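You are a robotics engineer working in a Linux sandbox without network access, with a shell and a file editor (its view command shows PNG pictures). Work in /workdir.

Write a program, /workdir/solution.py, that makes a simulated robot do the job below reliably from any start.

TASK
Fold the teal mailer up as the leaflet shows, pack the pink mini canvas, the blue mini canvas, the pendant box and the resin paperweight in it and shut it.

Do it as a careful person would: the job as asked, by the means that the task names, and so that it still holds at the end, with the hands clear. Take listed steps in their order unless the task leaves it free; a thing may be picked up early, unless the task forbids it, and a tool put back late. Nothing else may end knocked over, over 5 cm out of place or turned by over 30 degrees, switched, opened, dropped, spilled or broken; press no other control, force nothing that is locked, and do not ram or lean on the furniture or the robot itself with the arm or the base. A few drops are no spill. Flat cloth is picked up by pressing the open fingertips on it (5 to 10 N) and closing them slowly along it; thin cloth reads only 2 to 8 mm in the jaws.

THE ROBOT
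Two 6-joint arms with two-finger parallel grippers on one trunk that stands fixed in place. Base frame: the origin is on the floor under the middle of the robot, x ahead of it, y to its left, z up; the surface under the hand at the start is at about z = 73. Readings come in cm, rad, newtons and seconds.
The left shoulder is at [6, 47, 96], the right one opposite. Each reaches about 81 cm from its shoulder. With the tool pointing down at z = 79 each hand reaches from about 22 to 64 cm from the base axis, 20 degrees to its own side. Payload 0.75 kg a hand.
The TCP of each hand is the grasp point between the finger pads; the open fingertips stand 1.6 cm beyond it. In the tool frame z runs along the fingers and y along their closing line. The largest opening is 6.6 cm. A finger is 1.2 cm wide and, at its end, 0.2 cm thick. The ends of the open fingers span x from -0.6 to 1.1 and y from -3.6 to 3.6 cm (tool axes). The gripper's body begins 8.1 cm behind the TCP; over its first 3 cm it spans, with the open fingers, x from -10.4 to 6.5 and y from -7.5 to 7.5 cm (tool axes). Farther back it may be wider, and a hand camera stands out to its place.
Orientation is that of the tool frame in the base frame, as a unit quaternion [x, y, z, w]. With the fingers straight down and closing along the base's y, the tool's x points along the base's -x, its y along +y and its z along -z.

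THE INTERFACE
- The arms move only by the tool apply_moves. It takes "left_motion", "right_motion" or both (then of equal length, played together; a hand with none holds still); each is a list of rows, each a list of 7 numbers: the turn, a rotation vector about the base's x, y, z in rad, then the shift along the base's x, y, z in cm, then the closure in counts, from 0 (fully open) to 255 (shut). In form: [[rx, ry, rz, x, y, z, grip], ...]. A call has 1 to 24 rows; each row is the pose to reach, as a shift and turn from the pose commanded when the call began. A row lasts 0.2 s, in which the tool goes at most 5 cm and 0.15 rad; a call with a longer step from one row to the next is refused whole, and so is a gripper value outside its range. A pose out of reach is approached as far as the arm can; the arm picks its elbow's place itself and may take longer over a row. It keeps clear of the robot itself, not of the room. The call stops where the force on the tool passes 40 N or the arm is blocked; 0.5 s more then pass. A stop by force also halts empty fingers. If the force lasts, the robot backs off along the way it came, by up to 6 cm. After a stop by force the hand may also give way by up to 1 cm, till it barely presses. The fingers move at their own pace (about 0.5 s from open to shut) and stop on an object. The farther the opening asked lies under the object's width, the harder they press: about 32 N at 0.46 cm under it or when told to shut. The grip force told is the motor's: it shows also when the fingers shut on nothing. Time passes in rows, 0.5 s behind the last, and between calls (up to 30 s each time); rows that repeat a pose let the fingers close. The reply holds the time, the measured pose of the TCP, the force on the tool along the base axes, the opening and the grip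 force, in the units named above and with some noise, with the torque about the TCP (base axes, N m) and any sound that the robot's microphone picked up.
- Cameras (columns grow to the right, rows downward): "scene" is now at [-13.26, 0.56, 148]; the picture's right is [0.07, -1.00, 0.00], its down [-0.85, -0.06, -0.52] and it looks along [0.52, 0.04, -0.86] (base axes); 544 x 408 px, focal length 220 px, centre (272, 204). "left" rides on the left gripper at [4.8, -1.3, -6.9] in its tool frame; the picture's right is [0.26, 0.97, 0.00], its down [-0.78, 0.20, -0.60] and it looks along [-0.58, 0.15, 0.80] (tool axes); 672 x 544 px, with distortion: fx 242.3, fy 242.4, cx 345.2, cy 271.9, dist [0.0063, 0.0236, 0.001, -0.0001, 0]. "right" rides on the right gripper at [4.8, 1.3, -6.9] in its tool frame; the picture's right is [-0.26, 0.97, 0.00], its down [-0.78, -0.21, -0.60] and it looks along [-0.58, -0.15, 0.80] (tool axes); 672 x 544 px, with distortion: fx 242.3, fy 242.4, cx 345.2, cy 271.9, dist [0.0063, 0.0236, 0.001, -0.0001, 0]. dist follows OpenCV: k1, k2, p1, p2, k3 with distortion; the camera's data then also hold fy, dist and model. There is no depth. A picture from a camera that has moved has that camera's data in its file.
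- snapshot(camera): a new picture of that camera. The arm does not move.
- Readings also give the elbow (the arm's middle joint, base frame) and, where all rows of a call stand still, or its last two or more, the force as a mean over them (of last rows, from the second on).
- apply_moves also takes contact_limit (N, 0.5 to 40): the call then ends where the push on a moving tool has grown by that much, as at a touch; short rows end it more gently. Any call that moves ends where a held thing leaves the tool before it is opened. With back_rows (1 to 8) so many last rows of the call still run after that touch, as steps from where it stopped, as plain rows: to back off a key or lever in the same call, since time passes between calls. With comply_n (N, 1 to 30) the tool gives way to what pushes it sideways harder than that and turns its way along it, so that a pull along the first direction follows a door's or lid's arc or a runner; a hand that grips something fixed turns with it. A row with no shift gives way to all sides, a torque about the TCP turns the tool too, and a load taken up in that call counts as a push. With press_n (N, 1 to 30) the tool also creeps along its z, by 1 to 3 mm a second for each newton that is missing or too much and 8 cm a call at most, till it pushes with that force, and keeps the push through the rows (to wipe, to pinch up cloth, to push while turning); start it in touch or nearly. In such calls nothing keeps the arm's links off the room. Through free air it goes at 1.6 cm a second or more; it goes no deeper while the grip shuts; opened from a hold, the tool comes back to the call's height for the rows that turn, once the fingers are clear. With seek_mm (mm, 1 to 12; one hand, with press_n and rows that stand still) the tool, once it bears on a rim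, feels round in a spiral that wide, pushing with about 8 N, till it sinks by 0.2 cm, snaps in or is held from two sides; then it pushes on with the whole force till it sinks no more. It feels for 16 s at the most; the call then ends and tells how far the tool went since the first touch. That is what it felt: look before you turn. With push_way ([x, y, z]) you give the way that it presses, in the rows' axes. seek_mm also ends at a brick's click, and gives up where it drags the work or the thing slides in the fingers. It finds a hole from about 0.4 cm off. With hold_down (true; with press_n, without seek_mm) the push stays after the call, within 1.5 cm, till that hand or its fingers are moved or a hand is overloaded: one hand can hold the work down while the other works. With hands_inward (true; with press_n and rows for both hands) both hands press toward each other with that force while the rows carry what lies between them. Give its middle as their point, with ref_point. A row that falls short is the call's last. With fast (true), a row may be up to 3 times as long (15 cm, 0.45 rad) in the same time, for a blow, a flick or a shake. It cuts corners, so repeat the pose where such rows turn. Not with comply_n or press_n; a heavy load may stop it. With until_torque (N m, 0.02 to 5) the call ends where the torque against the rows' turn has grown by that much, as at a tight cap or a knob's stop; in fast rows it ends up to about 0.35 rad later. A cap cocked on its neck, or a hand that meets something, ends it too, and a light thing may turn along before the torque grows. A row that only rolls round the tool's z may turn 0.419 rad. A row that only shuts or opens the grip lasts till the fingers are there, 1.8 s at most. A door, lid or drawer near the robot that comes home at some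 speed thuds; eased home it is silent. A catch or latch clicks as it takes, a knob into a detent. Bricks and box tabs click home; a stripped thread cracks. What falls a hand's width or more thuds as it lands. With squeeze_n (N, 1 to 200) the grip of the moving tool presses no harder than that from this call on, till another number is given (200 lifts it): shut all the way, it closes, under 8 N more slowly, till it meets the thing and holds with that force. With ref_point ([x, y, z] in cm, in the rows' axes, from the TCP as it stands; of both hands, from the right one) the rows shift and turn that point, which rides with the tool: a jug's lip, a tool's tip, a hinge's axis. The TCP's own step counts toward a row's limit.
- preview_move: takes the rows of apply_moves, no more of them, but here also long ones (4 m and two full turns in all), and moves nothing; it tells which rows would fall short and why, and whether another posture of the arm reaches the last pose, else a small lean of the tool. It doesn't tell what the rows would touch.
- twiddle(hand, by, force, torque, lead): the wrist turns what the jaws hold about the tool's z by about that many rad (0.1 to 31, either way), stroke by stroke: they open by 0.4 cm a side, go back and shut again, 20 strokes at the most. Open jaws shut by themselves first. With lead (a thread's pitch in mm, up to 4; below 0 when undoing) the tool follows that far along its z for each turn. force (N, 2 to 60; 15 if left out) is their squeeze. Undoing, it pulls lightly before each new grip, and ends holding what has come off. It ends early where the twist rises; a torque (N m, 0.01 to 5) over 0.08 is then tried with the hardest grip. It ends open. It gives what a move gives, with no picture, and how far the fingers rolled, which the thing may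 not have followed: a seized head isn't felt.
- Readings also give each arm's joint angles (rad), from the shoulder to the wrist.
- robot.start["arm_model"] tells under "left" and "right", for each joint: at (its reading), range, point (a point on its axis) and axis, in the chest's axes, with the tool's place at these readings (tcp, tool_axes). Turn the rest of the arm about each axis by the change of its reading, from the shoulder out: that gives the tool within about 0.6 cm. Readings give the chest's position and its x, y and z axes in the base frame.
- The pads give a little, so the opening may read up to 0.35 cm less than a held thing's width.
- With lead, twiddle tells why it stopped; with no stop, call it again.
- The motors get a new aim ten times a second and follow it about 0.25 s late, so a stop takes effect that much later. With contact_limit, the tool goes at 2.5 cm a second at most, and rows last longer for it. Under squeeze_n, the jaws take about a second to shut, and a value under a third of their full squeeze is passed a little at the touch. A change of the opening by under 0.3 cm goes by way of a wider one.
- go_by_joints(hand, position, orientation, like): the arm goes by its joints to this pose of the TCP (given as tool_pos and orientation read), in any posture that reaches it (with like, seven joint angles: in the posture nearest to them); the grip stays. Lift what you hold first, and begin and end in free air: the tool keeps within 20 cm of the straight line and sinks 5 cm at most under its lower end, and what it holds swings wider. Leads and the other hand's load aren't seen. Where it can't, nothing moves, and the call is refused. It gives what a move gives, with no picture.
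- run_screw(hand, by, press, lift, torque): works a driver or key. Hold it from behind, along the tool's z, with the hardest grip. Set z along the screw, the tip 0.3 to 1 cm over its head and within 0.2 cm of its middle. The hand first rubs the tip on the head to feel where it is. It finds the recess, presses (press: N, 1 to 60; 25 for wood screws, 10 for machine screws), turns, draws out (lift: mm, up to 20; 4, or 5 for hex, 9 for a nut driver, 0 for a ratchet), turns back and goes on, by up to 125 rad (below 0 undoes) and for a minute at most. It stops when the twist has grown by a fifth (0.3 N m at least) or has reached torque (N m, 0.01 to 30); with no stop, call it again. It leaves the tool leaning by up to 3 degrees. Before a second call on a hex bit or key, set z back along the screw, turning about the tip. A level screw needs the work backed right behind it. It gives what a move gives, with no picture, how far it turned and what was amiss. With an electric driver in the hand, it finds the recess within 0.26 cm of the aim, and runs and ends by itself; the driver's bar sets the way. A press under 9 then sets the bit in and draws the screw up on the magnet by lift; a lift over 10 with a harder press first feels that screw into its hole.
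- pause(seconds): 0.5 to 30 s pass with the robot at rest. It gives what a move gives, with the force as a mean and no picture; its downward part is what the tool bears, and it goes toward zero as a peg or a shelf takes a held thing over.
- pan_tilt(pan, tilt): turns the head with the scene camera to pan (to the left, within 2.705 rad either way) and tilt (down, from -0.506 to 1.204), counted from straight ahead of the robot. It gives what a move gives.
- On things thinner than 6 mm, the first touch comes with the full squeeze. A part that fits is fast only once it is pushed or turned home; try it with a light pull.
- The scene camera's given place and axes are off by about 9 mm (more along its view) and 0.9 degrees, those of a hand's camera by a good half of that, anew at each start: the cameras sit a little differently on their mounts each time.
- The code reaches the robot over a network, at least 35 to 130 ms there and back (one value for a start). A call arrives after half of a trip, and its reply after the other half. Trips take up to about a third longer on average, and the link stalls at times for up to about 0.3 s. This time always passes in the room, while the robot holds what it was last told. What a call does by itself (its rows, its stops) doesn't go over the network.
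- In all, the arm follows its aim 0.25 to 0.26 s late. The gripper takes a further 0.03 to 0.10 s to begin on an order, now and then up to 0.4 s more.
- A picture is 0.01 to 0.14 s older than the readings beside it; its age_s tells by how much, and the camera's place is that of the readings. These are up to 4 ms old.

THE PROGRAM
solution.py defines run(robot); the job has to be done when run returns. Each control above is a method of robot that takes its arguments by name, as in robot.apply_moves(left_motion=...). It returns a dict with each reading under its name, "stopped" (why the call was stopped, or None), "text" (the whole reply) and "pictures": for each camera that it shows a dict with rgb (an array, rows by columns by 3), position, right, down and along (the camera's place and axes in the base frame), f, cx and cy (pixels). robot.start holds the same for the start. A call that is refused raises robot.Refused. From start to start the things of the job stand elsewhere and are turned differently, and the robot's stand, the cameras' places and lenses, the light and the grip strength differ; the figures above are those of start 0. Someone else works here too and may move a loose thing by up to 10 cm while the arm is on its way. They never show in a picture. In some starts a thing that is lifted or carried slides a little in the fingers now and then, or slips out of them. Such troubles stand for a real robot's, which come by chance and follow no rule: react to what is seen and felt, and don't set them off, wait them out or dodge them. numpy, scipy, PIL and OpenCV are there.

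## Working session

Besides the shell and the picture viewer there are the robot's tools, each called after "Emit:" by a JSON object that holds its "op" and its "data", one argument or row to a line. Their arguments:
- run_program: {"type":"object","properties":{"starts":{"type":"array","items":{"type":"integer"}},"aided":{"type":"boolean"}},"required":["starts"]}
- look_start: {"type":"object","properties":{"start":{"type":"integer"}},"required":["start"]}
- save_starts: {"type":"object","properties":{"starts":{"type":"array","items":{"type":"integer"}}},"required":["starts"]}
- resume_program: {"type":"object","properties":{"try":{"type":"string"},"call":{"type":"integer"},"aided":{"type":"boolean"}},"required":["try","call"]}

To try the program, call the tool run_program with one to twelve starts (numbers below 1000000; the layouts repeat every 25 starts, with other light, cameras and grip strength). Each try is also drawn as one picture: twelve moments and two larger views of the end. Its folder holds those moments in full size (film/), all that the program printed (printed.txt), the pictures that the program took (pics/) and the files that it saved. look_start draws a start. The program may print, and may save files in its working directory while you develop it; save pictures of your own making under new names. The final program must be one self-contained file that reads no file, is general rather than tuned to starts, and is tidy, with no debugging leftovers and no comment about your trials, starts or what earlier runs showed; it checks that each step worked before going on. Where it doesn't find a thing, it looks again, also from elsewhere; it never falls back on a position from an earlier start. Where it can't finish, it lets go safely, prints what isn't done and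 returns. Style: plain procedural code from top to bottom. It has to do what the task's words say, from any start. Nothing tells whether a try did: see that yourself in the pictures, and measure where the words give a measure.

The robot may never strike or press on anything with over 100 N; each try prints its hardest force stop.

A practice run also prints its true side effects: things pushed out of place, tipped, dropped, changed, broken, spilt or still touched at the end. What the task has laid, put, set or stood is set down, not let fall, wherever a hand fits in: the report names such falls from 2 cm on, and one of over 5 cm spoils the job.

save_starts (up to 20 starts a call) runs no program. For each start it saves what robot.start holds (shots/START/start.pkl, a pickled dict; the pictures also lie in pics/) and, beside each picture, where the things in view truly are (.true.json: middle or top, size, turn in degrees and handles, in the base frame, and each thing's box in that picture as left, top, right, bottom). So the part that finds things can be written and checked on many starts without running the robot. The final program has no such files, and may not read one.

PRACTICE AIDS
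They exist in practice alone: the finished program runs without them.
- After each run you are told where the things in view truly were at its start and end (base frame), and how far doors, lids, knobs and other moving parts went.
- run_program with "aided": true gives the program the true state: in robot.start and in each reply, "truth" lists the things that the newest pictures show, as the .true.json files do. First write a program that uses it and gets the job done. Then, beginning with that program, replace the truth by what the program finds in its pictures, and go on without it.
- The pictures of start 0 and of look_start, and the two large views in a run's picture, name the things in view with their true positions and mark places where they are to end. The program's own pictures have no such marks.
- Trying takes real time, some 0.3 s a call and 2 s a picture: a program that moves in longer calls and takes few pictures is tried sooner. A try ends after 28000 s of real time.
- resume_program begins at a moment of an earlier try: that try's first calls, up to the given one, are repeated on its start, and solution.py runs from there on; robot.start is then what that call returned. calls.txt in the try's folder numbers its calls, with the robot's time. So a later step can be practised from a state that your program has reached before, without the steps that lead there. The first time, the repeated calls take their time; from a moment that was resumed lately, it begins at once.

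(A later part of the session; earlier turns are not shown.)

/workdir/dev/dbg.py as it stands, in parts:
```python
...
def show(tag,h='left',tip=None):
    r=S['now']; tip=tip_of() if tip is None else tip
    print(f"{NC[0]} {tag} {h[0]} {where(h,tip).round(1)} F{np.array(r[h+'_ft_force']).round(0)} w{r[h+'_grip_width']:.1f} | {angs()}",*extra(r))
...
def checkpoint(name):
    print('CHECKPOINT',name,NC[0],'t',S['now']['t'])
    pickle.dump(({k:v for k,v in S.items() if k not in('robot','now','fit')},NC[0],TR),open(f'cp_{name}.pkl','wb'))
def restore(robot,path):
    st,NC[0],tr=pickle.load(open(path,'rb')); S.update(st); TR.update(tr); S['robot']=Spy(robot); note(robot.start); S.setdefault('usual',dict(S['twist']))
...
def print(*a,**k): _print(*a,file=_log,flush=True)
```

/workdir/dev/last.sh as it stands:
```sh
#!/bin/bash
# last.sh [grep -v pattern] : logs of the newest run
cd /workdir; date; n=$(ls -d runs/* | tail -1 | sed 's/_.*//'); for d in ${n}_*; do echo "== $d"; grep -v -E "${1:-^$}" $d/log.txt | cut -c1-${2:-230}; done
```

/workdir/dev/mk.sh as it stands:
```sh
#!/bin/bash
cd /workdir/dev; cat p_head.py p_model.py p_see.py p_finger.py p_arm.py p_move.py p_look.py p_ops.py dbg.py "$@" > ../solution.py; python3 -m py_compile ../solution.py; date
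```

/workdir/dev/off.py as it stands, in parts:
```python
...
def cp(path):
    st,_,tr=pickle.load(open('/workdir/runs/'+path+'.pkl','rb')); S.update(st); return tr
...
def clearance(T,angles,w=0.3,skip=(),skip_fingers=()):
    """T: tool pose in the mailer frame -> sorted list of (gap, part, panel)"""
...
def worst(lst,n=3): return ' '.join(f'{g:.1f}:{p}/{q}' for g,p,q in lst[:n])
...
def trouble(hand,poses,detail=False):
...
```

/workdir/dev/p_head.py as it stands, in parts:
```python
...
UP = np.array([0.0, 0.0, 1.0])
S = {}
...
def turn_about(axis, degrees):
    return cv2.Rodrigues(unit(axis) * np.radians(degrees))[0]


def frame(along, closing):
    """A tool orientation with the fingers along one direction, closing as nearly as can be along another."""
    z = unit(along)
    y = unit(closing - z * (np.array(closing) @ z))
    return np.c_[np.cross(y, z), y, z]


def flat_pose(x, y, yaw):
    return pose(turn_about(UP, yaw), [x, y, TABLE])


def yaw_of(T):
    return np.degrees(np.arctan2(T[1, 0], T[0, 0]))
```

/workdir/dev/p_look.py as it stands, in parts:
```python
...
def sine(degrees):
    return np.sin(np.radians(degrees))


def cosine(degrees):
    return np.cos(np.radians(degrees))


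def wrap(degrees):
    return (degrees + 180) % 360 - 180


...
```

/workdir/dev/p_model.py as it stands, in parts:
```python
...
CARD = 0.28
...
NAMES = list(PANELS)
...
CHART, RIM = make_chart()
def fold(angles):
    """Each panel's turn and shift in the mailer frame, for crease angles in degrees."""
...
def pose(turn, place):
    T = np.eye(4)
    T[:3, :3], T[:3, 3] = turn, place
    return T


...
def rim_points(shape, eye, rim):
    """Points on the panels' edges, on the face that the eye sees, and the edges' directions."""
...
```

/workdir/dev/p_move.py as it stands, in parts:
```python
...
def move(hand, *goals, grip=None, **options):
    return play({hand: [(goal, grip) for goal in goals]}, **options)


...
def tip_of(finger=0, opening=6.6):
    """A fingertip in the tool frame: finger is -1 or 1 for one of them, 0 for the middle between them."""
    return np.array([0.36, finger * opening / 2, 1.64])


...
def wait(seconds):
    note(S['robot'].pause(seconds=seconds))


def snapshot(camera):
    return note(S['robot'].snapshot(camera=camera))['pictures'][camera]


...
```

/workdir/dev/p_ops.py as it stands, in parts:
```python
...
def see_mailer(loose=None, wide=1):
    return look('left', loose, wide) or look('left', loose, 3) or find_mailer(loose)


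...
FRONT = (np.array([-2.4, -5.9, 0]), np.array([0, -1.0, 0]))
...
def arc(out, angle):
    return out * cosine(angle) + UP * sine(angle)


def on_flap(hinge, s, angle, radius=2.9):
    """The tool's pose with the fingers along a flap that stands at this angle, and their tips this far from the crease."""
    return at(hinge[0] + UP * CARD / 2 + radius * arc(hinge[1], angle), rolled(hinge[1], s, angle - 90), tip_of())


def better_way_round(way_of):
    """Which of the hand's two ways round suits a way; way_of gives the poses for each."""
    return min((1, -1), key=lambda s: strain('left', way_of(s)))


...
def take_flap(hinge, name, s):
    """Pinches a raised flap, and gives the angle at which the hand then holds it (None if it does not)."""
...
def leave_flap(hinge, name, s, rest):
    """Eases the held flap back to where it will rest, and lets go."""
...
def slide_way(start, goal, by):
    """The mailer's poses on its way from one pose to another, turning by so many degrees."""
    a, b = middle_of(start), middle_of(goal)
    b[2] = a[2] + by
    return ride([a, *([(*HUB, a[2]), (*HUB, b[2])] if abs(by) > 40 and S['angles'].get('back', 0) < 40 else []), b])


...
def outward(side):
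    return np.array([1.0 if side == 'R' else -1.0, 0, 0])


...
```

```bash
cd /workdir/dev; cat p_ops.py
```

```text
# ---------------------------------------------------------------- sliding and holding the mailer
HUB = (38.5, 39.0)


def pressing(force):
    return {'press_n': force, 'push_way': [0, 0, -1], 'touching': True}


def press_down(hand, T, force, **options):
    """Sets the fingertips down at a pose and presses."""
    move(hand, shifted(T, UP * 1.2))
    settle(hand, shifted(T, UP * 1.2), 0.15)
    move(hand, shifted(T, UP * 0.1), step=1)
    return move(hand, *[aim_of(hand)] * 5, **pressing(force), **options)


def lift_off(hand, by=5, grip=None, **options):
    move(hand, shifted(aim_of(hand), UP * 1.2), touching=True, grip=grip, **options)
    rebase(hand)
    move(hand, shifted(aim_of(hand), UP * by))


def clear_height():
    """How high the tool must be to pass over the mailer."""
    return TABLE + (28 if S['angles'].get('back', 0) > 15 else 11)


def middle_of(M):
    """The point about which the flat blank turns in the least room, and its yaw."""
    return np.array([*(M @ [0, 5, 0, 1])[:2], yaw_of(M)])


def ride(stops):
    """Mailer poses, a small step apart, through stops of its middle and yaw."""
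    way = []
    for a, b in zip(stops, stops[1:]):
        a, b = np.array(a), np.array(b)
        count = int(max(np.linalg.norm(b[:2] - a[:2]) / 2.5, abs(b[2] - a[2]) / 6)) + 1
        way += [flat_pose(*(a + (b - a) * i / count)) @ pose(np.eye(3), [0, -5, 0]) for i in range(1, count + 1)]
    return way


def see_mailer(loose=None, wide=1):
    return look('left', loose, wide) or look('left', loose, 3) or find_mailer(loose)


def drag(spots, shift, turn):
    """Presses the open fingertips on one of these spots of the flat blank and drags it. The fingers slip, so they go farther than it should."""
    def stroke(spot, s):
        start = middle_of(S['mailer'])
        way = [S['mailer']] + ride([start, start + [*(1.15 * shift), turn]])
        turns = [turn_about(UP, turn * f) @ frame(-UP, [0, s, 0]) for f in np.linspace(-0.3, 0.7, len(way))]
        return [M @ pose(R, [*spot, CARD] - R @ tip_of()) for M, R in zip(way, turns)]

    def cost(choice):
        way = stroke(*choice)
        return strain('left', way[::3] + way[-1:]) + max(0, 33 - min(T[0, 3] for T in way)) + 0.02 * np.linalg.norm(choice[0])

    choice = min([(spot, s) for spot in spots for s in (1, -1)], key=cost)
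    before = S['mailer']
    travel('left', shifted(stroke(*choice)[0], UP * 7), TABLE + 9, grip=0)
    if not see_mailer(wide=2) or np.linalg.norm(gap(before, S['mailer']) * [20, 20, 20, 1, 1, 1]) > 3 or true_pose('left')[2, 3] > TABLE + 12:
        return
    way = stroke(*choice)
    press_down('left', way[0], 7)
    sunk = aim_of('left')[2, 3] - way[0][2, 3]
    move('left', *[shifted(T, UP * sunk) for T in way[1:]], step=2.6, turn=0.14, led=False, **pressing(7))
    show('dragged')
    lift_off('left')
    find_mailer()


def bring_blank():
    """Drags the flat blank to where it can be turned, and turns it till its front wall points roughly along the arm."""
    for _ in range(9):
        x, y, yaw = middle_of(S['mailer'])
        shift = np.array(HUB) - (x, y)
        turn = min((wrap(goal - yaw) for goal in (-22, 183)), key=abs)
        if np.linalg.norm(shift) > (4 if abs(turn) > 22 else 6):
            drag([(0, 0), (0, 8), (0, 16), (7, 0), (-7, 0), (14, 0), (-14, 0), (0, -7)], shift, 0)
        elif abs(turn) > 22:
            drag([(12.2 * a, 5.9 * b) for a in (1, -1) for b in (1, -1)], shift, np.clip(turn, -60, 60))
        else:
            return True
    return False


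# ---------------------------------------------------------------- bending flaps
# A hinge is a point on a crease and the way the flat flap points from it, in the mailer frame.
FRONT = (np.array([-2.4, -5.9, 0]), np.array([0, -1.0, 0]))
NOTCH = (np.array([0, -5.9, 0]), FRONT[1])


def rolled(out, s, roll):
    """The tool's turn with the fingers across a crease, leaning inward by roll; the finger s is the outer one."""
    return frame(-UP * cosine(roll) + out * sine(roll), s * (out * cosine(roll) + UP * sine(roll)))


def arc(out, angle):
    return out * cosine(angle) + UP * sine(angle)


def on_flap(hinge, s, angle, radius=2.9):
    """The tool's pose with the fingers along a flap that stands at this angle, and their tips this far from the crease."""
    return at(hinge[0] + UP * CARD / 2 + radius * arc(hinge[1], angle), rolled(hinge[1], s, angle - 90), tip_of())


def better_way_round(way_of):
    """Which of the hand's two ways round suits a way; way_of gives the poses for each."""
    return min((1, -1), key=lambda s: strain('left', way_of(s)))


def lift_edge(hinge, name, depth):
    """Raises a flat flap: one fingertip presses behind its crease, the other catches its edge, and the hand rolls over.
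    Gives the roll up to which the edge was held."""
    crease, out = hinge
    spot = crease - out * min(6.35 - depth, 1.45)
    s = better_way_round(lambda s: [at(spot + UP * 4, rolled(out, s, r), tip_of(-s)) for r in (0, 42, -50)])
    if np.linalg.norm(where('left', tip_of(-s)) - spot) > 9:
        travel('left', at(spot + UP * 6, rolled(out, s, -2.6), tip_of(-s)), clear_height(), grip=0)
    move('left', at(spot + UP * 4, rolled(out, s, -2.6), tip_of(-s)), grip=0)
    if not (look('left', {name: 8}, 2) or look('left', {name: 20}, 3)):
        find_mailer({name: 20})
        return 0
    move('left', at(spot + UP * 2, rolled(out, s, -2.6), tip_of(-s)))
    held = 0
    if press_down('left', at(spot + UP * 0.2, rolled(out, s, -2.6), tip_of(-s)), 13, led=False):
        move('left', aim_of('left'), aim_of('left'), grip=counts(depth - 0.7), squeeze_n=11, led=False, **pressing(13))
        tip = tip_of(-s, S['now']['left_grip_width'])
        pivot = (np.linalg.inv(S['mailer']) @ aim_of('left') @ [*tip, 1])[:3]
        for roll in (2, 4.5, 7, 10, 14, 19, 26, 34, 42):
            pivot[2] = (np.linalg.inv(S['mailer']) @ aim_of('left') @ [*tip, 1])[2]
            move('left', at(pivot - out * 0.06 * (roll + 2.6), rolled(out, s, roll), tip), turn=0.06, led=False, **pressing(13))
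            if S['now']['left_grip_force'] < 3:
                break
            held = roll
    show('rolled %s' % held)
    S['angles'][name] = max(S['angles'].get(name, 0), 0.68 * held - 7)
    lift_off('left', 4, grip=0, squeeze_n=200)
    move('left', at(spot + UP * 7, rolled(out, s, 0), tip_of(-s)))
    return held


def raise_flap(hinge, name, depth):
    """Lifts a flap's edge, a little more with each try, till a finger fits under it."""
    for _ in range(10):
        if lift_edge(hinge, name, depth) >= 26 and see_mailer({name: 14}, 3) and S['angles'][name] > 11:
            return True
    return False


def take_flap(hinge, name, s):
    """Pinches a raised flap, and gives the angle at which the hand then holds it (None if it does not)."""
    crease, out = hinge
    angle = S['angles'][name]
    if angle < 42:
        outer = tip_of(s)
        travel('left', at(crease + out * 8 + UP * 3, rolled(out, s, -58), outer), clear_height(), grip=0)
        if not look('left', {name: 8}, 2):
            return None
        move('left', at(crease + out * 6.5 + UP * 0.5, rolled(out, s, -58), outer))
        settle('left', at(crease + out * 6.5 + UP * 0.5, rolled(out, s, -58), outer))
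        move('left', at(crease + out * 2.6 + UP * 0.5, rolled(out, s, -58), outer), step=1.5)
        play({'left': [(at(crease + out * (2.6 - 0.3 * f) + UP * (0.5 + 2 * f), rolled(out, s, -58 + 13 * f), tip_of(s, 6.6 * (1 - f))), int(255 * f))
                       for f in np.linspace(0.1, 1, 8)]}, touching=True, squeeze_n=200)
        angle = 45
    else:
        angle = max(angle, 52)
        travel('left', on_flap(hinge, s, angle, 8.5), clear_height(), grip=counts(4.0))
        if not look('left', {name: 8}, 2):
            return None
        angle = max(S['angles'][name], 52)
        move('left', on_flap(hinge, s, angle, 7), on_flap(hinge, s, angle))
        settle('left', on_flap(hinge, s, angle))
    move('left', *[on_flap(hinge, s, angle)] * 3, grip=255, squeeze_n=200, touching=True)
    S['angles'][name] = angle
    show('taken')
    return angle


def bend(hinge, name, s, to):
    angle = S['angles'][name]
    S['angles'][name] = to
    return move('left', *[on_flap(hinge, s, a) for a in np.linspace(angle, to, int(abs(to - angle) / 8) + 2)[1:]], touching=True, turn=0.09)


def leave_flap(hinge, name, s, rest):
    """Eases the held flap back to where it will rest, and lets go."""
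    bend(hinge, name, s, max(rest, 55))
    move('left', aim_of('left'), aim_of('left'), grip=counts(4.0), touching=True)
    rebase('left')
    move('left', on_flap(hinge, s, max(rest, 55), 9))
    S['angles'][name] = rest


def slide_way(start, goal, by):
    """The mailer's poses on its way from one pose to another, turning by so many degrees."""
    a, b = middle_of(start), middle_of(goal)
    b[2] = a[2] + by
    return ride([a, *([(*HUB, a[2]), (*HUB, b[2])] if abs(by) > 40 and S['angles'].get('back', 0) < 40 else []), b])


def fold_front(goal):
    """Takes the raised front wall, bends it far over and slides the blank by it to the goal."""
    start = S['mailer']
    by = wrap(yaw_of(goal) - yaw_of(start))

    def carried(s):
        grasp = np.linalg.inv(S['mailer']) @ on_flap(FRONT, s, 84)
        return [M @ grasp for M in slide_way(S['mailer'], goal, by)]

    s = better_way_round(lambda s: [on_flap(FRONT, s, a) for a in (32, 90, 147, 84)] + carried(s)[::3] + carried(s)[-1:])
    if take_flap(FRONT, 'front', s) is None:
        return False
    bend(FRONT, 'front', s, 147)
    wait(24)
    show('front')
    bend(FRONT, 'front', s, 84)
    move('left', *carried(s), touching=True)
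    S['mailer'] = goal
    show('carried')
    leave_flap(FRONT, 'front', s, 84)


# ---------------------------------------------------------------- the ears
def wall_of(ear):
    return 'front' if ear[0] == 'f' else 'back'


def on_ear(ear, s, slant, wall, angle, back=0.0):
    """The tool's pose on an ear, for these angles of its wall and itself. The fingers come over its top edge, or slanted from its tip."""
    sx, sy = 1 if ear[-1] == 'R' else -1, 1 if ear[0] == 'b' else -1
    turns, shifts = fold({wall_of(ear): wall, ear: angle})
    k, out = NAMES.index(ear), np.array([sx * sine(slant), sy * cosine(slant), 0])
    return at(turns[k] @ (np.array([sx * 11.7, sy * 8.9, 0]) + back * out) + shifts[k], turns[k] @ frame(-out, s * UP), tip_of())


def stepwise(stops, size=8):
    """Points between the stops, a small step apart."""
    stops = np.array(stops, float)
    return [a + (b - a) * f for a, b in zip(stops, stops[1:]) for f in np.linspace(0, 1, int(np.abs(b - a).max() / size) + 2)[1:]]


def work_ear(ear, stops, slants):
    """Pinches an ear and takes it through these angles of its wall and itself."""
    wall = wall_of(ear)

    def now():
        return S['angles'].get(wall, 0), S['angles'].get(ear, 0)

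    s, slant = min([(s, slant) for s in (1, -1) for slant in slants],
                   key=lambda c: strain('left', [on_ear(ear, *c, *now(), 7)] + [on_ear(ear, *c, *a) for a in [now()] + stops]))
    print(ear, s, slant)
    travel('left', on_ear(ear, s, slant, *now(), 7), clear_height(), grip=counts(4.0))
    if not look('left', {ear: 8, wall: 8, 'lid': 4}, 2):
        return False
    move('left', on_ear(ear, s, slant, *now(), 4.5), on_ear(ear, s, slant, *now()))
    settle('left', on_ear(ear, s, slant, *now()))
    move('left', *[on_ear(ear, s, slant, *now())] * 3, grip=255, squeeze_n=200, touching=True)
    show('ear taken')
    for stop in stops:
        move('left', *[shifted(on_ear(ear, s, slant, *a), UP * 0.3) for a in stepwise([now(), stop])], touching=True, turn=0.09)
        S['angles'].update({wall: stop[0], ear: stop[1]})
        snapshot('scene'); show('ear at %s' % (stop,))
        if max(stop) > 120:
            wait(24 if stop[0] > 120 else 12)
    move('left', aim_of('left'), aim_of('left'), grip=counts(4.0), touching=True)
    rebase('left')
    move('left', on_ear(ear, s, slant, *now(), 7))
    snapshot('scene'); show('left it')
    return look('left', {ear: 14, wall: 14, 'lid': 4}, 2)


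def fold_back():
    hinge = (np.array([9.5, 8.3, 0]), np.array([1.0, 0, 0]))
    if not raise_flap(hinge, 'bearR', 5.4):
        return False
    checkpoint('earlifted')
    s = better_way_round(lambda s: [on_flap(hinge, s, a) for a in (32, 90, 115)])
    if take_flap(hinge, 'bearR', s) is None:
        return False
    bend(hinge, 'bearR', s, 110)
    leave_flap(hinge, 'bearR', s, 55)
    show('ear up')
    checkpoint('earup')
    return work_ear('bearR', [(45, 25), (90, 0), (143, -18), (62, 0), (62, 142), (84, 86)], [50])


def carry(goal, by=None):
    """Slides the mailer by its standing front wall."""
    by = wrap(yaw_of(goal) - yaw_of(S['mailer'])) if by is None else by
    rest = S['angles']['front']

    def carried(s):
        grasp = np.linalg.inv(S['mailer']) @ on_flap(FRONT, s, max(rest, 52))
        return [M @ grasp for M in slide_way(S['mailer'], goal, by)]

    s = better_way_round(lambda s: [on_flap(FRONT, s, rest, 8.5)] + carried(s)[::3] + carried(s)[-1:])
    if take_flap(FRONT, 'front', s) is None:
        return False
    move('left', *carried(s), touching=True)
    S['mailer'] = goal
    leave_flap(FRONT, 'front', s, rest)
    return see_mailer({'front': 8}, 2)


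# ---------------------------------------------------------------- the side walls
def outward(side):
    return np.array([1.0 if side == 'R' else -1.0, 0, 0])


def side_angles(side, outer, roll):
    top = np.interp(roll, (0, 60, 150, 180), (0, 8, 12, 90))
    return {'outer' + side: outer, 'top' + side: top, 'inner' + side: roll - top}


def side_point(side, outer, roll, x, up=0.0):
    """The point of a side's inner wall that lay at x in the flat blank."""
    return on_panel(side_angles(side, outer, roll), 'inner' + side, x * outward(side)[0], 0, up)


def on_side(side, s, outer, roll, x=18.9):
    return at(side_point(side, outer, roll, x), rolled(outward(side), s, outer + roll - 90), tip_of())


def roll_of(side):
    return S['angles'].get('top' + side, 0) + S['angles'].get('inner' + side, 0)


def side_doubts(side, doubt=8):
    return {'outer' + side: doubt, 'top' + side: 3, 'inner' + side: doubt}


def raise_side(side, foot):
    """Takes the inner wall, tips the mailer up on its other end and lets it buckle at the outer wall's crease."""
    out, name = outward(side), 'inner' + side
    hinge = (out * 16.2, out)

    def tipped(s, slope, outer, roll, shove):
        turn = turn_about(np.cross(out, UP), slope)
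        tip = pose(turn, turn @ out * foot - out * (foot + shove))
        return S['mailer'] @ tip @ np.linalg.inv(S['mailer']) @ on_side(side, s, outer, roll)

    stops = [(0, 0, 45, 0), (20, 0, 22, 0), (63, 0, 22, 0), (63, 13, 62, 0.5), (40, 34, 62, 1.0), (15, 58, 62, 1.2), (0, 76, 62, 1.2), (0, 105, 65, 1.2), (0, 62, 45, 1.2)]
    s = better_way_round(lambda s: [on_side(side, s, 0, 32)] + [tipped(s, *a) for a in stops])
    if take_flap(hinge, name, s) is None:
        return False
    for a, b in zip(stops, stops[1:]):
        move('left', *[tipped(s, *c) for c in stepwise([a, b])], touching=True, turn=0.09)
        snapshot('scene'); show('side at %s' % (b,))
        if b[1] > 100:
            wait(15)
    S['mailer'] = shifted(S['mailer'], S['mailer'][:3, :3] @ out * -1.2)
    move('left', aim_of('left'), aim_of('left'), grip=counts(4.0), touching=True)
    rebase('left')
    move('left', on_side(side, s, 62, 45, 25))
    S['angles'].update(side_angles(side, 62, 45))
    return look('left', side_doubts(side), 2)


def roll_side(side):
    """Pushes the inner wall over with the back of a finger, then squeezes the double wall."""
    out = outward(side)
    edge = side_point(side, S['angles']['outer' + side], roll_of(side), 21.9)

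    def over(s, edge, gap=0.0):
        return at(edge + 2.1 * arc(out, -23) + arc(out, 67) * (0.2 + gap), rolled(out, s, 45), tip_of(-s))

    def pushing(s, lean):
        return at(side_point(side, 90, 85, 20.2, -0.6), rolled(out, s, lean), tip_of(-s))

    def astride(s, roll):
        inner = side_point(side, 90, roll, 20.2, -0.2)
        outer = out * 10.15 + UP * min(inner[2], 4.0)
        lean = np.degrees(np.arctan2((outer - inner)[2], (outer - inner) @ out))
        return at((inner + outer) / 2, rolled(out, s, lean), tip_of()), counts(np.linalg.norm(outer - inner))

    s = better_way_round(lambda s: [over(s, edge, 2), pushing(s, 45), pushing(s, -20)])
    move('left', shifted(over(s, edge, 2), UP * 4 - out * 2), over(s, edge, 1.5), grip=0)
    settle('left', over(s, edge, 1.5))
    snapshot('left'); show('over')
    move('left', over(s, edge, -0.4), over(s, out * 7.5 + UP * min(edge[2] - 0.8, 9.7)), touching=True, step=1.5)
    snapshot('left'); snapshot('scene'); show('ceiling')
    move('left', over(s, out * 4.6 + UP * 8.3), pushing(s, 40), touching=True, step=1.5)
    snapshot('left'); snapshot('scene'); show('ceiling')
    move('left', *[pushing(s, a) for a in range(34, -21, -6)], touching=True)
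    snapshot('left'); snapshot('scene'); show('rolled')
    checkpoint('straddle')
    for rolls in ((95, 100, 112), (122, 130), (138, 146, 154), (162, 170, 178)):
        ok = play({'left': [astride(s, a) for a in rolls]}, touching=True, squeeze_n=14, step=0.7, turn=0.06)
        snapshot('left'); snapshot('scene'); show('%d' % rolls[-1])
        if not ok: return
    middle = astride(s, 180)[0]
    move('left', middle, middle, middle, grip=255, squeeze_n=20, touching=True)
    snapshot('left'); snapshot('scene'); show('squeezed')
    checkpoint('squeezed')
    move('left', shifted(middle, -UP), shifted(middle, -UP), touching=True, step=0.4)
    snapshot('scene'); show('pressed')
    move('left', middle, middle, grip=counts(4), squeeze_n=200, touching=True)
    rebase('left')
    move('left', shifted(middle, UP * 9))
    snapshot('left'); snapshot('scene'); show('off')
```

```bash
cd /workdir/dev; cat off.py f3.py
ls ../runs | tail -5; ls ../start0 ../start0/pics
```

```text
import pickle
for f in 'p_head p_model p_see p_finger p_arm p_move p_look p_ops'.split(): exec(open(f'/workdir/dev/{f}.py').read())
np.set_printoptions(precision=2,suppress=True,linewidth=200)
def cp(path):
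    st,_,tr=pickle.load(open('/workdir/runs/'+path+'.pkl','rb')); S.update(st); return tr
def _box(x,y,z,d=0.9):
    g=np.array(np.meshgrid(*[np.linspace(a,b,int((b-a)/d)+2) for a,b in (x,y,z)],indexing='ij')).reshape(3,-1).T
    lo,hi=g.min(0),g.max(0); return g[((g==lo)|(g==hi)).any(1)]
PARTS={'rail':_box((-2,2.3),(-7.5,7.5),(-11.7,-8.1)),'cube':_box((4,6.5),(-2.3,2.3),(-10,-7)),'wrist':_box((-2.5,2.5),(-2.5,2.5),(-24,-11.7)),
 'box':_box((-2.2,2.2),(-2.3,2.3),(-1.6,1.6))@turn_about([0,1,0],-30).T+[-8.5,0,-10.9]}
def finger_points(w,s):
    P=[]
    for t in np.arange(0,9.7,0.5):
        x0,x1=max(-0.2-0.03*t-0.3*max(0,t-3),-1.8),min(0.85+0.21*t,1.9); y1=min(0.2+0.416*t,3.1)
        P+=[(x,s*(w/2+y),1.64-t) for x in np.linspace(x0,x1,4) for y in np.linspace(0,y1,4)]
    return np.array(P)
FAR=[cv2.distanceTransform((CHART!=k).astype(np.uint8),cv2.DIST_L2,5)/20 for k in range(len(NAMES))]
def clearance(T,angles,w=0.3,skip=(),skip_fingers=()):
    """T: tool pose in the mailer frame -> sorted list of (gap, part, panel)"""
    out=[]; sh=fold(angles)
    for part,P in {**PARTS,'f+':finger_points(w,1),'f-':finger_points(w,-1)}.items():
        Q=P@T[:3,:3].T+T[:3,3]; out.append((round(Q[:,2].min(),1),part,'table'))
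        for k,n in enumerate(NAMES):
            if n in skip or (part[0]=='f' and n in skip_fingers): continue
            L=(Q-sh[1][k])@sh[0][k]; c=np.clip((L[:,0]+24)*20,0,959).astype(int); r=np.clip((L[:,1]+14)*20,0,899).astype(int)
            out.append((round(max(0,np.hypot(FAR[k][r,c],L[:,2]).min()-0.14),1),part,n))
    return sorted(out)
def rel(T): return np.linalg.inv(S['mailer'])@T
def worst(lst,n=3): return ' '.join(f'{g:.1f}:{p}/{q}' for g,p,q in lst[:n])
HANDPTS=np.vstack(list(PARTS.values()))[::7]
def trouble(hand,poses,detail=False):
    q,w=posture(hand,poses[0]); T=as_read(hand,poses[0]); lo,hi=S['chain'][hand]['range'].T; qs=[]; bad=w
    for goal in poses:
        for T in between(T,as_read(hand,goal),8,0.3):
            q1,miss=inverse(S['chain'][hand],T,q); jump=np.abs(q1-q).max(); q=q1; qs.append(q)
            P=HANDPTS@T[:3,:3].T+T[:3,3]; wr=T[:3,3]-20*T[:3,2]; d=np.linalg.norm(wr-S['chain'][hand]['points'][1])
            low=P[P[:,2]<90]
            bad=max(bad,miss+3*max(0,0.15-np.minimum(q-lo,hi-q).min())+(0.3*max(0,22-low[:,0].min()) if len(low) else 0)+0.2*max(0,24-d)+0.3*max(0,d-58)+max(0,jump-0.6)+0.05*abs(q[3]))
            if bad>3 and not detail: return bad
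    return (bad,np.degrees(np.array(qs))) if detail else bad
def footprint(M,angles):
    P=rim_points(fold(angles),np.array([0,0,50.]),RIM)[0]@M[:3,:3].T+M[:3,3]; return P.min(0),P.max(0)
def run(robot):
    begin(Spy(robot)); note(robot.start)
    print(find_mailer()); print(bring_blank()); checkpoint('brought')
    if not raise_flap(NOTCH,'front',4.9): return
    checkpoint('lifted')
    for _ in range(2):
        carry(flat_pose(40.2,42.5,180)); g=gap(flat_pose(40.2,42.5,180),S['mailer'])
        if np.linalg.norm(g[3:])<1 and abs(g[2])<0.07: break
    checkpoint('carried')
    swing_back_wall(); checkpoint('swung'); park('left'); snapshot('scene'); show('end')
041_start14
042_start14
043_start14
044_start14
045_start14
../start0:
pics

../start0/pics:
000_left.json
000_left.png
000_right.json
000_right.png
000_scene.json
000_scene.png
```

```bash
cd /workdir; grep -v -E 'look' runs/045_start14/log.txt | head -42 | cut -c1-210; echo; grep -E 'over|ceiling|rolled|^[0-9]+ 1[0-9][0-9] |STOP' runs/042_start14/log.txt | cut -c1-230
```

```text
128 taken l [-2.4 -6.3  3.1] F[-13.   2.   6.] w0.2 | [40.9, 40.8, 73.1] y72 t0 back=76 bearR=66 front=83
True
134 carried l [-2.1 -6.9  8.8] F[-1.  0. -7.] w4.0 | [45.2, 42.5, 73.1] y93 t0 back=75 bearR=66 front=84
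bearL 1 50
140 ear taken l [-11.8   6.9   3. ] F[-2.  3.  0.] w0.2 | [45.2, 42.5, 73.2] y93 t0 back=72 front=84
142 ear at (62, 0) l [-11.8   7.3   3.1] F[ 3. -4.  3.] w0.2 | [44.8, 42.9, 74.0] y96 t6 back=68 bearL=-2 front=84
145 ear at (62, 142) l [-8.3  6.1  3.9] F[12. -1. -8.] w0.2 | [43.7, 42.3, 73.9] y107 t3 back=66 bearL=129 bearR=66 front=84
148 ear at (90, 86) l [-9.9  3.7  3.4] F[-20.   7.   5.] w0.2 | [43.1, 42.5, 73.8] y106 t5 back=86 bearL=72 front=84
151 left it l [-13.1  -8.4  16.3] F[-10.   2.   0.] w4.0 | [43.2, 42.6, 73.1] y106 t0 bearL=72 front=84
True
CHECKPOINT bearL 152 t 295.9
158 taken l [-2.5 -6.1  3. ] F[10. -1. -2.] w0.2 | [42.8, 42.0, 73.2] y109 t0 back=75 bearL=72 bearR=66 front=86
True
163 carried l [-2.8 -6.9 10.3] F[-1. -0. -8.] w4.0 | [40.3, 43.2, 73.1] y89 t0 back=75 bearL=72 bearR=66 front=84
fearL 1 0
169 ear taken l [-11.7  -6.4   3.2] F[15. -5. -6.] w0.2 | [40.4, 43.2, 73.3] y89 t1 back=74 bearL=72 fearL=-2 front=82
171 ear at (62, 0) l [-11.8  -7.3   3. ] F[-18.   6.   3.] w0.2 | [40.6, 43.0, 73.4] y88 t1 back=74 bearL=72 front=62
174 ear at (62, 142) l [-7.9 -5.9  3.8] F[-18.   2.   5.] w0.3 | [40.7, 43.3, 74.1] y84 t6 back=74 bearL=72 fearL=131 front=56
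177 ear at (80, 86) l [-9.7 -4.4  4.1] F[15. -4. -4.] w0.2 | [39.7, 42.8, 73.4] y90 t2 back=73 bearL=72 fearL=86 front=67
180 left it l [-9.7 -5.4  9.8] F[-1.  1. -8.] w4.0 | [39.7, 42.8, 73.1] y90 t0 back=73 bearL=72 fearL=79 front=68
True
CHECKPOINT fearL 181 t 350.0
fearR -1 0
187 ear taken l [11.6 -6.8  2.9] F[-11.  -2.   4.] w0.2 | [39.8, 42.8, 73.2] y90 t0 back=72 bearL=72 bearR=66 fearL=79 front=71
189 ear at (62, 0) l [11.7 -7.3  3. ] F[-16.  -2.   4.] w0.2 | [39.9, 42.8, 73.3] y90 t1 back=72 bearL=72 bearR=66 fearL=79 front=62
192 ear at (62, 142) l [ 7.6 -6.4  3.7] F[-17.  -1.   4.] w0.2 | [42.4, 40.6, 73.7] y106 t4 back=72 bearR=66 fearL=79 fearR=124 front=56
195 ear at (90, 86) l [ 9.6 -4.   3.8] F[13.  0. -5.] w0.2 | [42.2, 41.7, 73.3] y105 t1 back=72 bearR=66 fearL=78 fearR=73 front=79
198 left it l [ 9.6 -4.  10. ] F[-1. -1. -7.] w4.0 | [42.2, 41.7, 73.1] y105 t0 back=72 bearR=66 fearR=73 front=79
True
CHECKPOINT fearR 199 t 389.0
218 rolled 42 l [16.3  0.2  2.2] F[-11.   6.  21.] w5.2 | [42.6, 40.4, 73.1] y107 t0 back=63 bearR=101 fearR=106 front=86 innerR=44 topR=5
CHECKPOINT sidelifted 222 t 415.7
230 taken l [18.1  0.2  2.1] F[2. 6. 8.] w0.2 | [43.5, 38.1, 73.2] y109 t0 back=63 bearR=82 fearR=74 front=84 innerR=34 topR=7
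232 side at (20, 0, 22, 0) l [16.   0.  14.8] F[-1. -1. -9.] w0.2 | [43.8, 37.0, 80.2] y108 t21 back=63 bearR=82 fearR=74 front=84 innerR=16 outerR=2
234 side at (63, 0, 22, 0) l [-4.8 -0.4 36.1] F[-13.   4. -10.] w0.2 | [40.6, 26.7, 91.5] y68 t58 back=63 bearR=82 fearR=74 front=84 innerR=21 outerR=2 topR=2
236 side at (63, 13, 62, 0.5) l [-11.7  -7.2  35.4] F[-4.  3.  0.] w0.2 | [51.6, 26.8, 90.7] y79 t59 back=66 bearR=82 fearR=74 front=84 innerR=52 outerR=12 topR=13
238 side at (40, 34, 62, 1.0) l [ -3.2 -11.9  33.6] F[-3.  2.  1.] w0.2 | [46.1, 57.1, 99.5] y-58 t129 back=80 bearR=82 fearR=74 front=82 innerR=30
240 side at (15, 58, 62, 1.2) l [ -1.4 -11.9  35.7] F[-4.  2.  4.] w0.2 | [42.0, 54.7, 100.7] y-36 t118 back=87 bearR=82 fearR=74 front=82 innerR=43 outerR=2 topR=4 left hand out of reach, approached as far as 
242 side at (0, 76, 62, 1.2) l [ -1.1 -11.5  36.2] F[ 9. -5.  4.] w0.2 | [41.7, 54.8, 101.2] y-36 t119 back=90 bearR=82 fearR=74 front=82 innerR=45 lid=6 topR=4 left hand out of reach, approached as far as the 
244 side at (0, 105, 65, 1.2) l [ -2.1 -10.5  37.5] F[12. -6.  3.] w0.2 | [40.9, 54.0, 103.3] y-38 t124 back=91 bearR=82 fearR=74 front=82 innerR=46 lid=8 topR=4 left hand out of reach, approached as far as the
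248 side at (0, 62, 45, 1.2) l [ -0.9 -11.4  36.6] F[12. -8.  6.] w0.2 | [41.2, 54.9, 102.1] y-36 t120 back=91 bearR=82 fearR=74 front=82 innerR=44 lid=8 topR=4 left hand out of reach, approached as far as the 
True

246 over l [16.3 -0.2 14. ] F[-10.   3.   2.] w6.6 | [38.3, 34.3, 73.1] y96 t0 back=62 bearR=71 fearR=72 front=64 innerR=48 lid=-14 outerR=57
249 ceiling l [12.2  0.  11.5] F[-9.  7.  3.] w6.6 | [38.2, 34.2, 73.1] y96 t0 back=60 bearR=76 fearR=77 front=64 innerR=62 lid=-14 outerR=66 topR=10
252 ceiling l [ 8.1 -0.1  9.7] F[ 9. -7. -5.] w6.6 | [38.1, 33.5, 73.1] y96 t0 back=58 bearL=65 bearR=87 fearL=67 front=64 innerR=68 lid=-14 outerR=85 topR=12
255 rolled l [8.6 0.2 6.3] F[ 2. -0.  4.] w6.6 | [38.6, 33.0, 73.1] y94 t0 back=58 bearR=85 fearL=67 fearR=86 front=64 innerR=66 lid=-14 outerR=82 topR=11
258 112 l [ 7.6 -0.5  5.3] F[-2.  0.  4.] w4.8 | [38.9, 33.1, 73.1] y94 t0 back=58 bearR=87 fearL=67 fearR=86 front=64 innerR=87 lid=-14 outerR=82 topR=11
261 130 l [ 7.1 -0.8  5.3] F[-10.  -6.  26.] w4.4 | [38.9, 33.1, 73.1] y94 t0 back=60 bearR=90 fearL=67 fearR=88 front=64 innerR=98 lid=-14 outerR=86 topR=5
  STOP stopped in row 3 (left hand): the force on the tool passed its limit at 50 N (the readings are from after the 
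264 154 l [ 7.2 -0.9  5.2] F[-3.  1. -0.] w5.8 | [39.0, 33.0, 73.1] y94 t0 back=61 bearR=92 fearL=66 fearR=88 front=64 innerR=93 lid=-14 outerR=88 topR=11 stopped in row 3 (left hand): the force on the tool passed its limit at 50 
```

```bash
cd /workdir/dev; cat > t14.py <<'EOF'
exec(open('off.py').read())
cp('045_start14/cp_fearR')
def on_front(s,slant,x,w=80,radius=2.3):
    r=arc(FRONT[1],w); n=arc(FRONT[1],w+90); back=r*cosine(slant)+np.array([1.,0,0])*sine(slant)
    return pose(frame(-back,s*n),np.array([x,-5.9,CARD/2])+radius*r)@pose(np.eye(3),-tip_of())
def tilt(side,a):
    out=outward(side); R=turn_about(np.cross(UP,out),a); return pose(R,out*9.82-R@out*9.82)
A=dict(front=80,back=78,fearL=75,fearR=75,bearL=75,bearR=75)
for M in [(39,40,90),(42,40,90),(42,38,70),(42,38,110),(45,40,180),(45,40,-90),(40,40,-90),(42,35,0)]:
  for side in 'RL':
    res=[]
    for s in (1,-1):
      for sl in (0,20,35):
        o=outward(side)[0]; g=on_front(s,-o*sl,-2.4*o)
        P=[flat_pose(*M)@tilt(side,a)@g for a in (0,20,45,70)]
        c=min(clearance(tilt(side,70)@g,{},skip=NAMES)[0][0],9)
        res.append(f"s{s} sl{sl}:{trouble('left',P):.1f}/{c:.0f}")
    print(M,side,*res)
print(worst(clearance(on_front(1,35,2.4),A,skip_fingers=('front',)),4)); print(worst(clearance(on_front(-1,35,2.4),A,skip_fingers=('front',)),4))
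for a in (60,65,70,75):
    P=rim_points(fold({**A,'outerR':a}),np.array([0,0,50.]),RIM)[0]; T=tilt('R',a); Q=P@T[:3,:3].T+T[:3,3]; k=RIM[:,0]==NAMES.index('wingR'); print(a,Q[k,2].min())
EOF
python3 t14.py
```

```text
(39, 40, 90) R s1 sl0:0.0/5 s1 sl20:0.0/9 s1 sl35:0.0/9 s-1 sl0:0.0/9 s-1 sl20:0.0/9 s-1 sl35:0.0/9
(39, 40, 90) L s1 sl0:0.2/9 s1 sl20:0.0/9 s1 sl35:0.0/9 s-1 sl0:0.0/5 s-1 sl20:0.0/9 s-1 sl35:0.0/9
(42, 40, 90) R s1 sl0:0.0/5 s1 sl20:0.0/9 s1 sl35:0.0/9 s-1 sl0:0.0/9 s-1 sl20:0.0/9 s-1 sl35:0.0/9
(42, 40, 90) L s1 sl0:0.6/9 s1 sl20:0.0/9 s1 sl35:0.0/9 s-1 sl0:0.2/5 s-1 sl20:0.0/9 s-1 sl35:0.0/9
(42, 38, 70) R s1 sl0:0.3/5 s1 sl20:0.0/9 s1 sl35:0.0/9 s-1 sl0:0.0/9 s-1 sl20:0.0/9 s-1 sl35:0.0/9
(42, 38, 70) L s1 sl0:0.0/9 s1 sl20:0.0/9 s1 sl35:0.0/9 s-1 sl0:0.0/5 s-1 sl20:0.0/9 s-1 sl35:0.0/9
(42, 38, 110) R s1 sl0:0.1/5 s1 sl20:0.0/9 s1 sl35:0.0/9 s-1 sl0:0.1/9 s-1 sl20:0.0/9 s-1 sl35:0.0/9
(42, 38, 110) L s1 sl0:8.7/9 s1 sl20:6.3/9 s1 sl35:0.0/9 s-1 sl0:13.4/5 s-1 sl20:2.8/9 s-1 sl35:0.0/9
(45, 40, 180) R s1 sl0:4.2/5 s1 sl20:2.7/9 s1 sl35:1.5/9 s-1 sl0:5.1/9 s-1 sl20:2.3/9 s-1 sl35:0.7/9
(45, 40, 180) L s1 sl0:3.1/9 s1 sl20:4.0/9 s1 sl35:3.3/9 s-1 sl0:18.3/5 s-1 sl20:10.0/9 s-1 sl35:3.3/9
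(45, 40, -90) R s1 sl0:0.0/5 s1 sl20:0.1/9 s1 sl35:0.1/9 s-1 sl0:0.0/9 s-1 sl20:0.0/9 s-1 sl35:0.0/9
(45, 40, -90) L s1 sl0:0.1/9 s1 sl20:0.1/9 s1 sl35:0.0/9 s-1 sl0:0.0/5 s-1 sl20:0.0/9 s-1 sl35:0.0/9
(40, 40, -90) R s1 sl0:0.1/5 s1 sl20:0.3/9 s1 sl35:0.5/9 s-1 sl0:0.0/9 s-1 sl20:0.0/9 s-1 sl35:0.1/9
(40, 40, -90) L s1 sl0:0.4/9 s1 sl20:0.2/9 s1 sl35:0.1/9 s-1 sl0:0.0/5 s-1 sl20:0.0/9 s-1 sl35:0.0/9
(42, 35, 0) R s1 sl0:15.3/5 s1 sl20:13.2/9 s1 sl35:5.8/9 s-1 sl0:17.3/9 s-1 sl20:8.9/9 s-1 sl35:0.8/9
(42, 35, 0) L s1 sl0:1.6/9 s1 sl20:0.3/9 s1 sl35:0.0/9 s-1 sl0:2.9/5 s-1 sl20:1.9/9 s-1 sl35:1.4/9
1.9:f+/fearR 1.9:f+/floor 1.9:f-/fearR 1.9:f-/floor
1.6:cube/fearR 1.6:cube/front 1.9:f+/floor 1.9:f-/floor
60 2.1585116800997683
65 1.214375641145292
70 0.23675037381004138
75 -0.7448038371682291
```

```bash
cd /workdir/dev; cat > j1.py <<'EOF'
CHEAT=True
def tilted(side, slope):
    """The mailer's pose when it is tipped up on a side wall's crease."""
    out = outward(side)
    turn = turn_about(np.cross(UP, out), slope)
    return S['mailer'] @ pose(turn, out * 9.82 - turn @ out * 9.82)

def crease_sides(goal):
    rest = S['angles']['front']
    by = wrap(yaw_of(goal) - yaw_of(S['mailer']))
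    def grasp(s):
        return np.linalg.inv(S['mailer']) @ on_flap(FRONT, s, rest)
    s = better_way_round(lambda s: [on_flap(FRONT, s, rest, 8.5), goal @ grasp(s)])
    take_flap(FRONT, 'front', s)
    g = grasp(s)
    move('left', *[M @ g for M in slide_way(S['mailer'], goal, by)], touching=True)
    S['mailer'] = goal
    for side in 'RL':
        for a,b in ((0,20),(20,45),(45,68)):
            move('left', *[tilted(side, c) @ g for c in np.linspace(a,b,5)[1:]], touching=True, turn=0.09)
            snapshot('scene'); show('tilt %s %d'%(side,b))
        wait(20)
        move('left', *[tilted(side, c) @ g for c in np.linspace(68,0,12)[1:]], touching=True, turn=0.09)
        snapshot('scene'); show('back')
    leave_flap(FRONT, 'front', s, rest)
    S['angles'].update(outerR=40,outerL=40)
    return see_mailer({'front': 8,'outerR':20,'outerL':20,'back':8}, 2)
def run(robot):
    restore(robot,'/workdir/runs/045_start14/cp_fearR.pkl')
    print(crease_sides(flat_pose(40,40,90))); checkpoint('creased'); snapshot('scene'); show('end')
EOF
./mk.sh j1.py
```

```text
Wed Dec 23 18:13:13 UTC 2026
```

Emit:
{"op": "resume_program", "data": {
  "try": "045_start14",
  "call": 199,
  "aided": true
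}}

```text
start 14: the program ran to its end; ended at 465 s after 29 calls; force stops 0; side effects: none; picture: runs/046_start14/film.png
truly, at the start (base frame, cm): teal mailer middle [38.6, 31.0, 73.1], turned -27.0 degrees; pink mini canvas middle [28.1, -7.0, 74.9], turned -15.0 degrees; teal mailer inside top [38.8, 31.3, 73.3], turned -27.0 degrees; blue mini canvas middle [36.0, -9.1, 74.9], turned -22.0 degrees; pendant box middle [31.6, 3.4, 75.0], turned -25.0 degrees; resin paperweight middle [39.5, 1.3, 75.0], turned -19.0 degrees; order board middle [33.8, -2.6, 73.5], turned -19.0 degrees; teal mailer left outer wall middle [27.3, 36.8, 73.1], turned to -0.0 degrees (shut 90.0, open 0.0); teal mailer back wall middle [42.6, 38.8, 73.1], turned to -0.0 degrees (shut 90.0, open 0.0); teal mailer front wall middle [34.6, 23.2, 73.1], turned to 0.0 degrees (shut 90.0, open 0.0); teal mailer left wall top middle [24.4, 38.3, 73.1], turned to -0.0 degrees (shut 90.0, open 0.0); teal mailer left back ear middle [31.8, 44.2, 73.1], turned to 0.0 degrees (shut 90.0, open 0.0); teal mailer left front ear middle [23.9, 28.8, 73.1], turned to -0.0 degrees (shut 90.0, open 0.0); teal mailer left inner wall middle [21.6, 39.7, 73.1], turned to 0.0 degrees (shut 90.0, open 0.0); teal mailer right outer wall middle [50.0, 25.2, 73.1], turned to -0.0 degrees (shut 90.0, open 0.0); teal mailer lid middle [46.6, 46.5, 73.1], turned to -0.0 degrees (shut 90.0, open 0.0)
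truly, at the end (base frame, cm): teal mailer middle [40.2, 39.3, 73.1], turned 91.0 degrees; pink mini canvas middle [28.1, -7.0, 74.9], turned -15.0 degrees; teal mailer inside top [39.8, 39.3, 73.3], turned 91.0 degrees; blue mini canvas middle [36.0, -9.1, 74.9], turned -22.0 degrees; pendant box middle [31.6, 3.4, 75.0], turned -25.0 degrees; resin paperweight middle [39.5, 1.3, 75.0], turned -19.0 degrees; teal mailer front wall middle [46.5, 39.5, 76.0], turned to 82.4 degrees (shut 90.0, open 0.0); teal mailer left front ear middle [44.2, 29.4, 76.2], turned to 78.1 degrees (shut 90.0, open 0.0); teal mailer right front ear middle [43.7, 49.6, 76.2], turned to 73.8 degrees (shut 90.0, open 0.0); teal mailer left outer wall middle [40.5, 27.1, 74.7], turned to 33.2 degrees (shut 90.0, open 0.0); teal mailer left back ear middle [36.1, 29.1, 76.6], turned to 75.7 degrees (shut 90.0, open 0.0); teal mailer back wall middle [33.4, 39.1, 75.9], turned to 70.9 degrees (shut 90.0, open 0.0); teal mailer left wall top middle [40.6, 24.3, 76.5], turned to 0.5 degrees (shut 90.0, open 0.0); teal mailer lid middle [30.5, 39.1, 84.0], turned to -0.5 degrees (shut 90.0, open 0.0); teal mailer left inner wall middle [40.7, 21.7, 78.3], turned to 0.3 degrees (shut 90.0, open 0.0); teal mailer right outer wall middle [39.9, 51.7, 74.7], turned to 31.2 degrees (shut 90.0, open 0.0)
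truly, parts that move: teal mailer left outer wall turns from 90 (shut) to 0 (open) degrees: -0 at the start, -0 to 63.7 on the way, 33.2 at the end; teal mailer back wall turns from 90 (shut) to 0 (open) degrees: -0 at the start, -0 to 86.4 on the way, 70.9 at the end; teal mailer front wall turns from 90 (shut) to 0 (open) degrees: 0 at the start, 0 to 86.8 on the way, 82.4 at the end; teal mailer left wall top turns from 90 (shut) to 0 (open) degrees: -0 at the start, -0 to 0.5 on the way, 0.5 at the end; teal mailer left back ear turns from 90 (shut) to 0 (open) degrees: 0 at the start, -2.5 to 128.7 on the way, 75.7 at the end; teal mailer left front ear turns from 90 (shut) to 0 (open) degrees: -0 at the start, -1.8 to 132.7 on the way, 78.1 at the end; teal mailer left inner wall turns from 90 (shut) to 0 (open) degrees: 0 at the start, 0 to 0.3 on the way, 0.3 at the end; teal mailer right outer wall turns from 90 (shut) to 0 (open) degrees: -0 at the start, -0 to 31.4 on the way, 31.2 at the end
```

```bash
cd /workdir; dev/last.sh '^$' 200
```

```text
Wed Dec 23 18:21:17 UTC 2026
== runs/046_start14
201 look0 l ok 69/157 err [-0.14  0.27] -0.1 front=79(79) 0.1s
204 taken l [-2.3 -6.6  3. ] F[-4.  1.  0.] w0.2 | [42.3, 41.7, 73.1] y105 t0 back=71 bearL=72 fearL=78 fearR=73 front=80
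207 tilt R 20 l [-0.6 -6.5  7.2] F[ 6. -1. -6.] w0.2 | [40.6, 40.2, 77.1] y91 t21 back=71 bearL=72 fearL=78 fearR=73 front=83
209 tilt R 45 l [ 3.1 -6.7 11. ] F[-12.  -5.   3.] w0.2 | [41.2, 42.4, 81.1] y93 t45 back=71 bearL=72 fearL=78 front=83
211 tilt R 68 l [ 7.8 -6.6 12.7] F[-12.  -7.   4.] w0.2 | [41.3, 45.9, 83.4] y92 t68 back=71 bearL=72 fearL=78 front=82
214 back l [-2.3 -6.4  3.2] F[-12.   3.   4.] w0.2 | [40.1, 39.8, 73.4] y91 t1 back=71 bearL=72 fearL=78 fearR=74 front=82 outerR=31
216 tilt L 20 l [-3.7 -6.6  5.6] F[-12.   6.   3.] w0.2 | [39.9, 39.2, 76.4] y91 t19 back=71 bearL=72 fearL=78 fearR=74 front=82 outerL=19 outerR=31
218 tilt L 45 l [-6.5 -6.9  7.8] F[-12.   9.   5.] w0.2 | [40.1, 37.4, 79.8] y89 t42 back=71 bearL=72 fearL=78 front=81 outerL=42 outerR=31
220 tilt L 68 l [-9.6 -6.8  8.8] F[-13.  11.  10.] w0.2 | [40.2, 34.6, 82.0] y88 t63 back=71 bearL=78 fearL=83 front=80 outerL=63
223 back l [-2.5 -6.6  3.5] F[14. -5. -2.] w0.2 | [40.3, 39.3, 73.5] y92 t2 back=71 bearL=76 fearL=78 fearR=74 front=82 outerL=34 outerR=31
227 look1 l ok 72/166 err [-0.04 -0.09] -0.2 front=83(82) back=96(71) outerL=37(33) outerR=40(31) 0.3s
True
CHECKPOINT creased 227 t 464.9
228 end l [-1.5 -6.8  8.9] F[-1. -1. -7.] w4.0 | [40.2, 39.3, 73.1] y91 t0 back=71 bearL=76 fearL=78 fearR=74 front=82 outerL=33 outerR=31
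```

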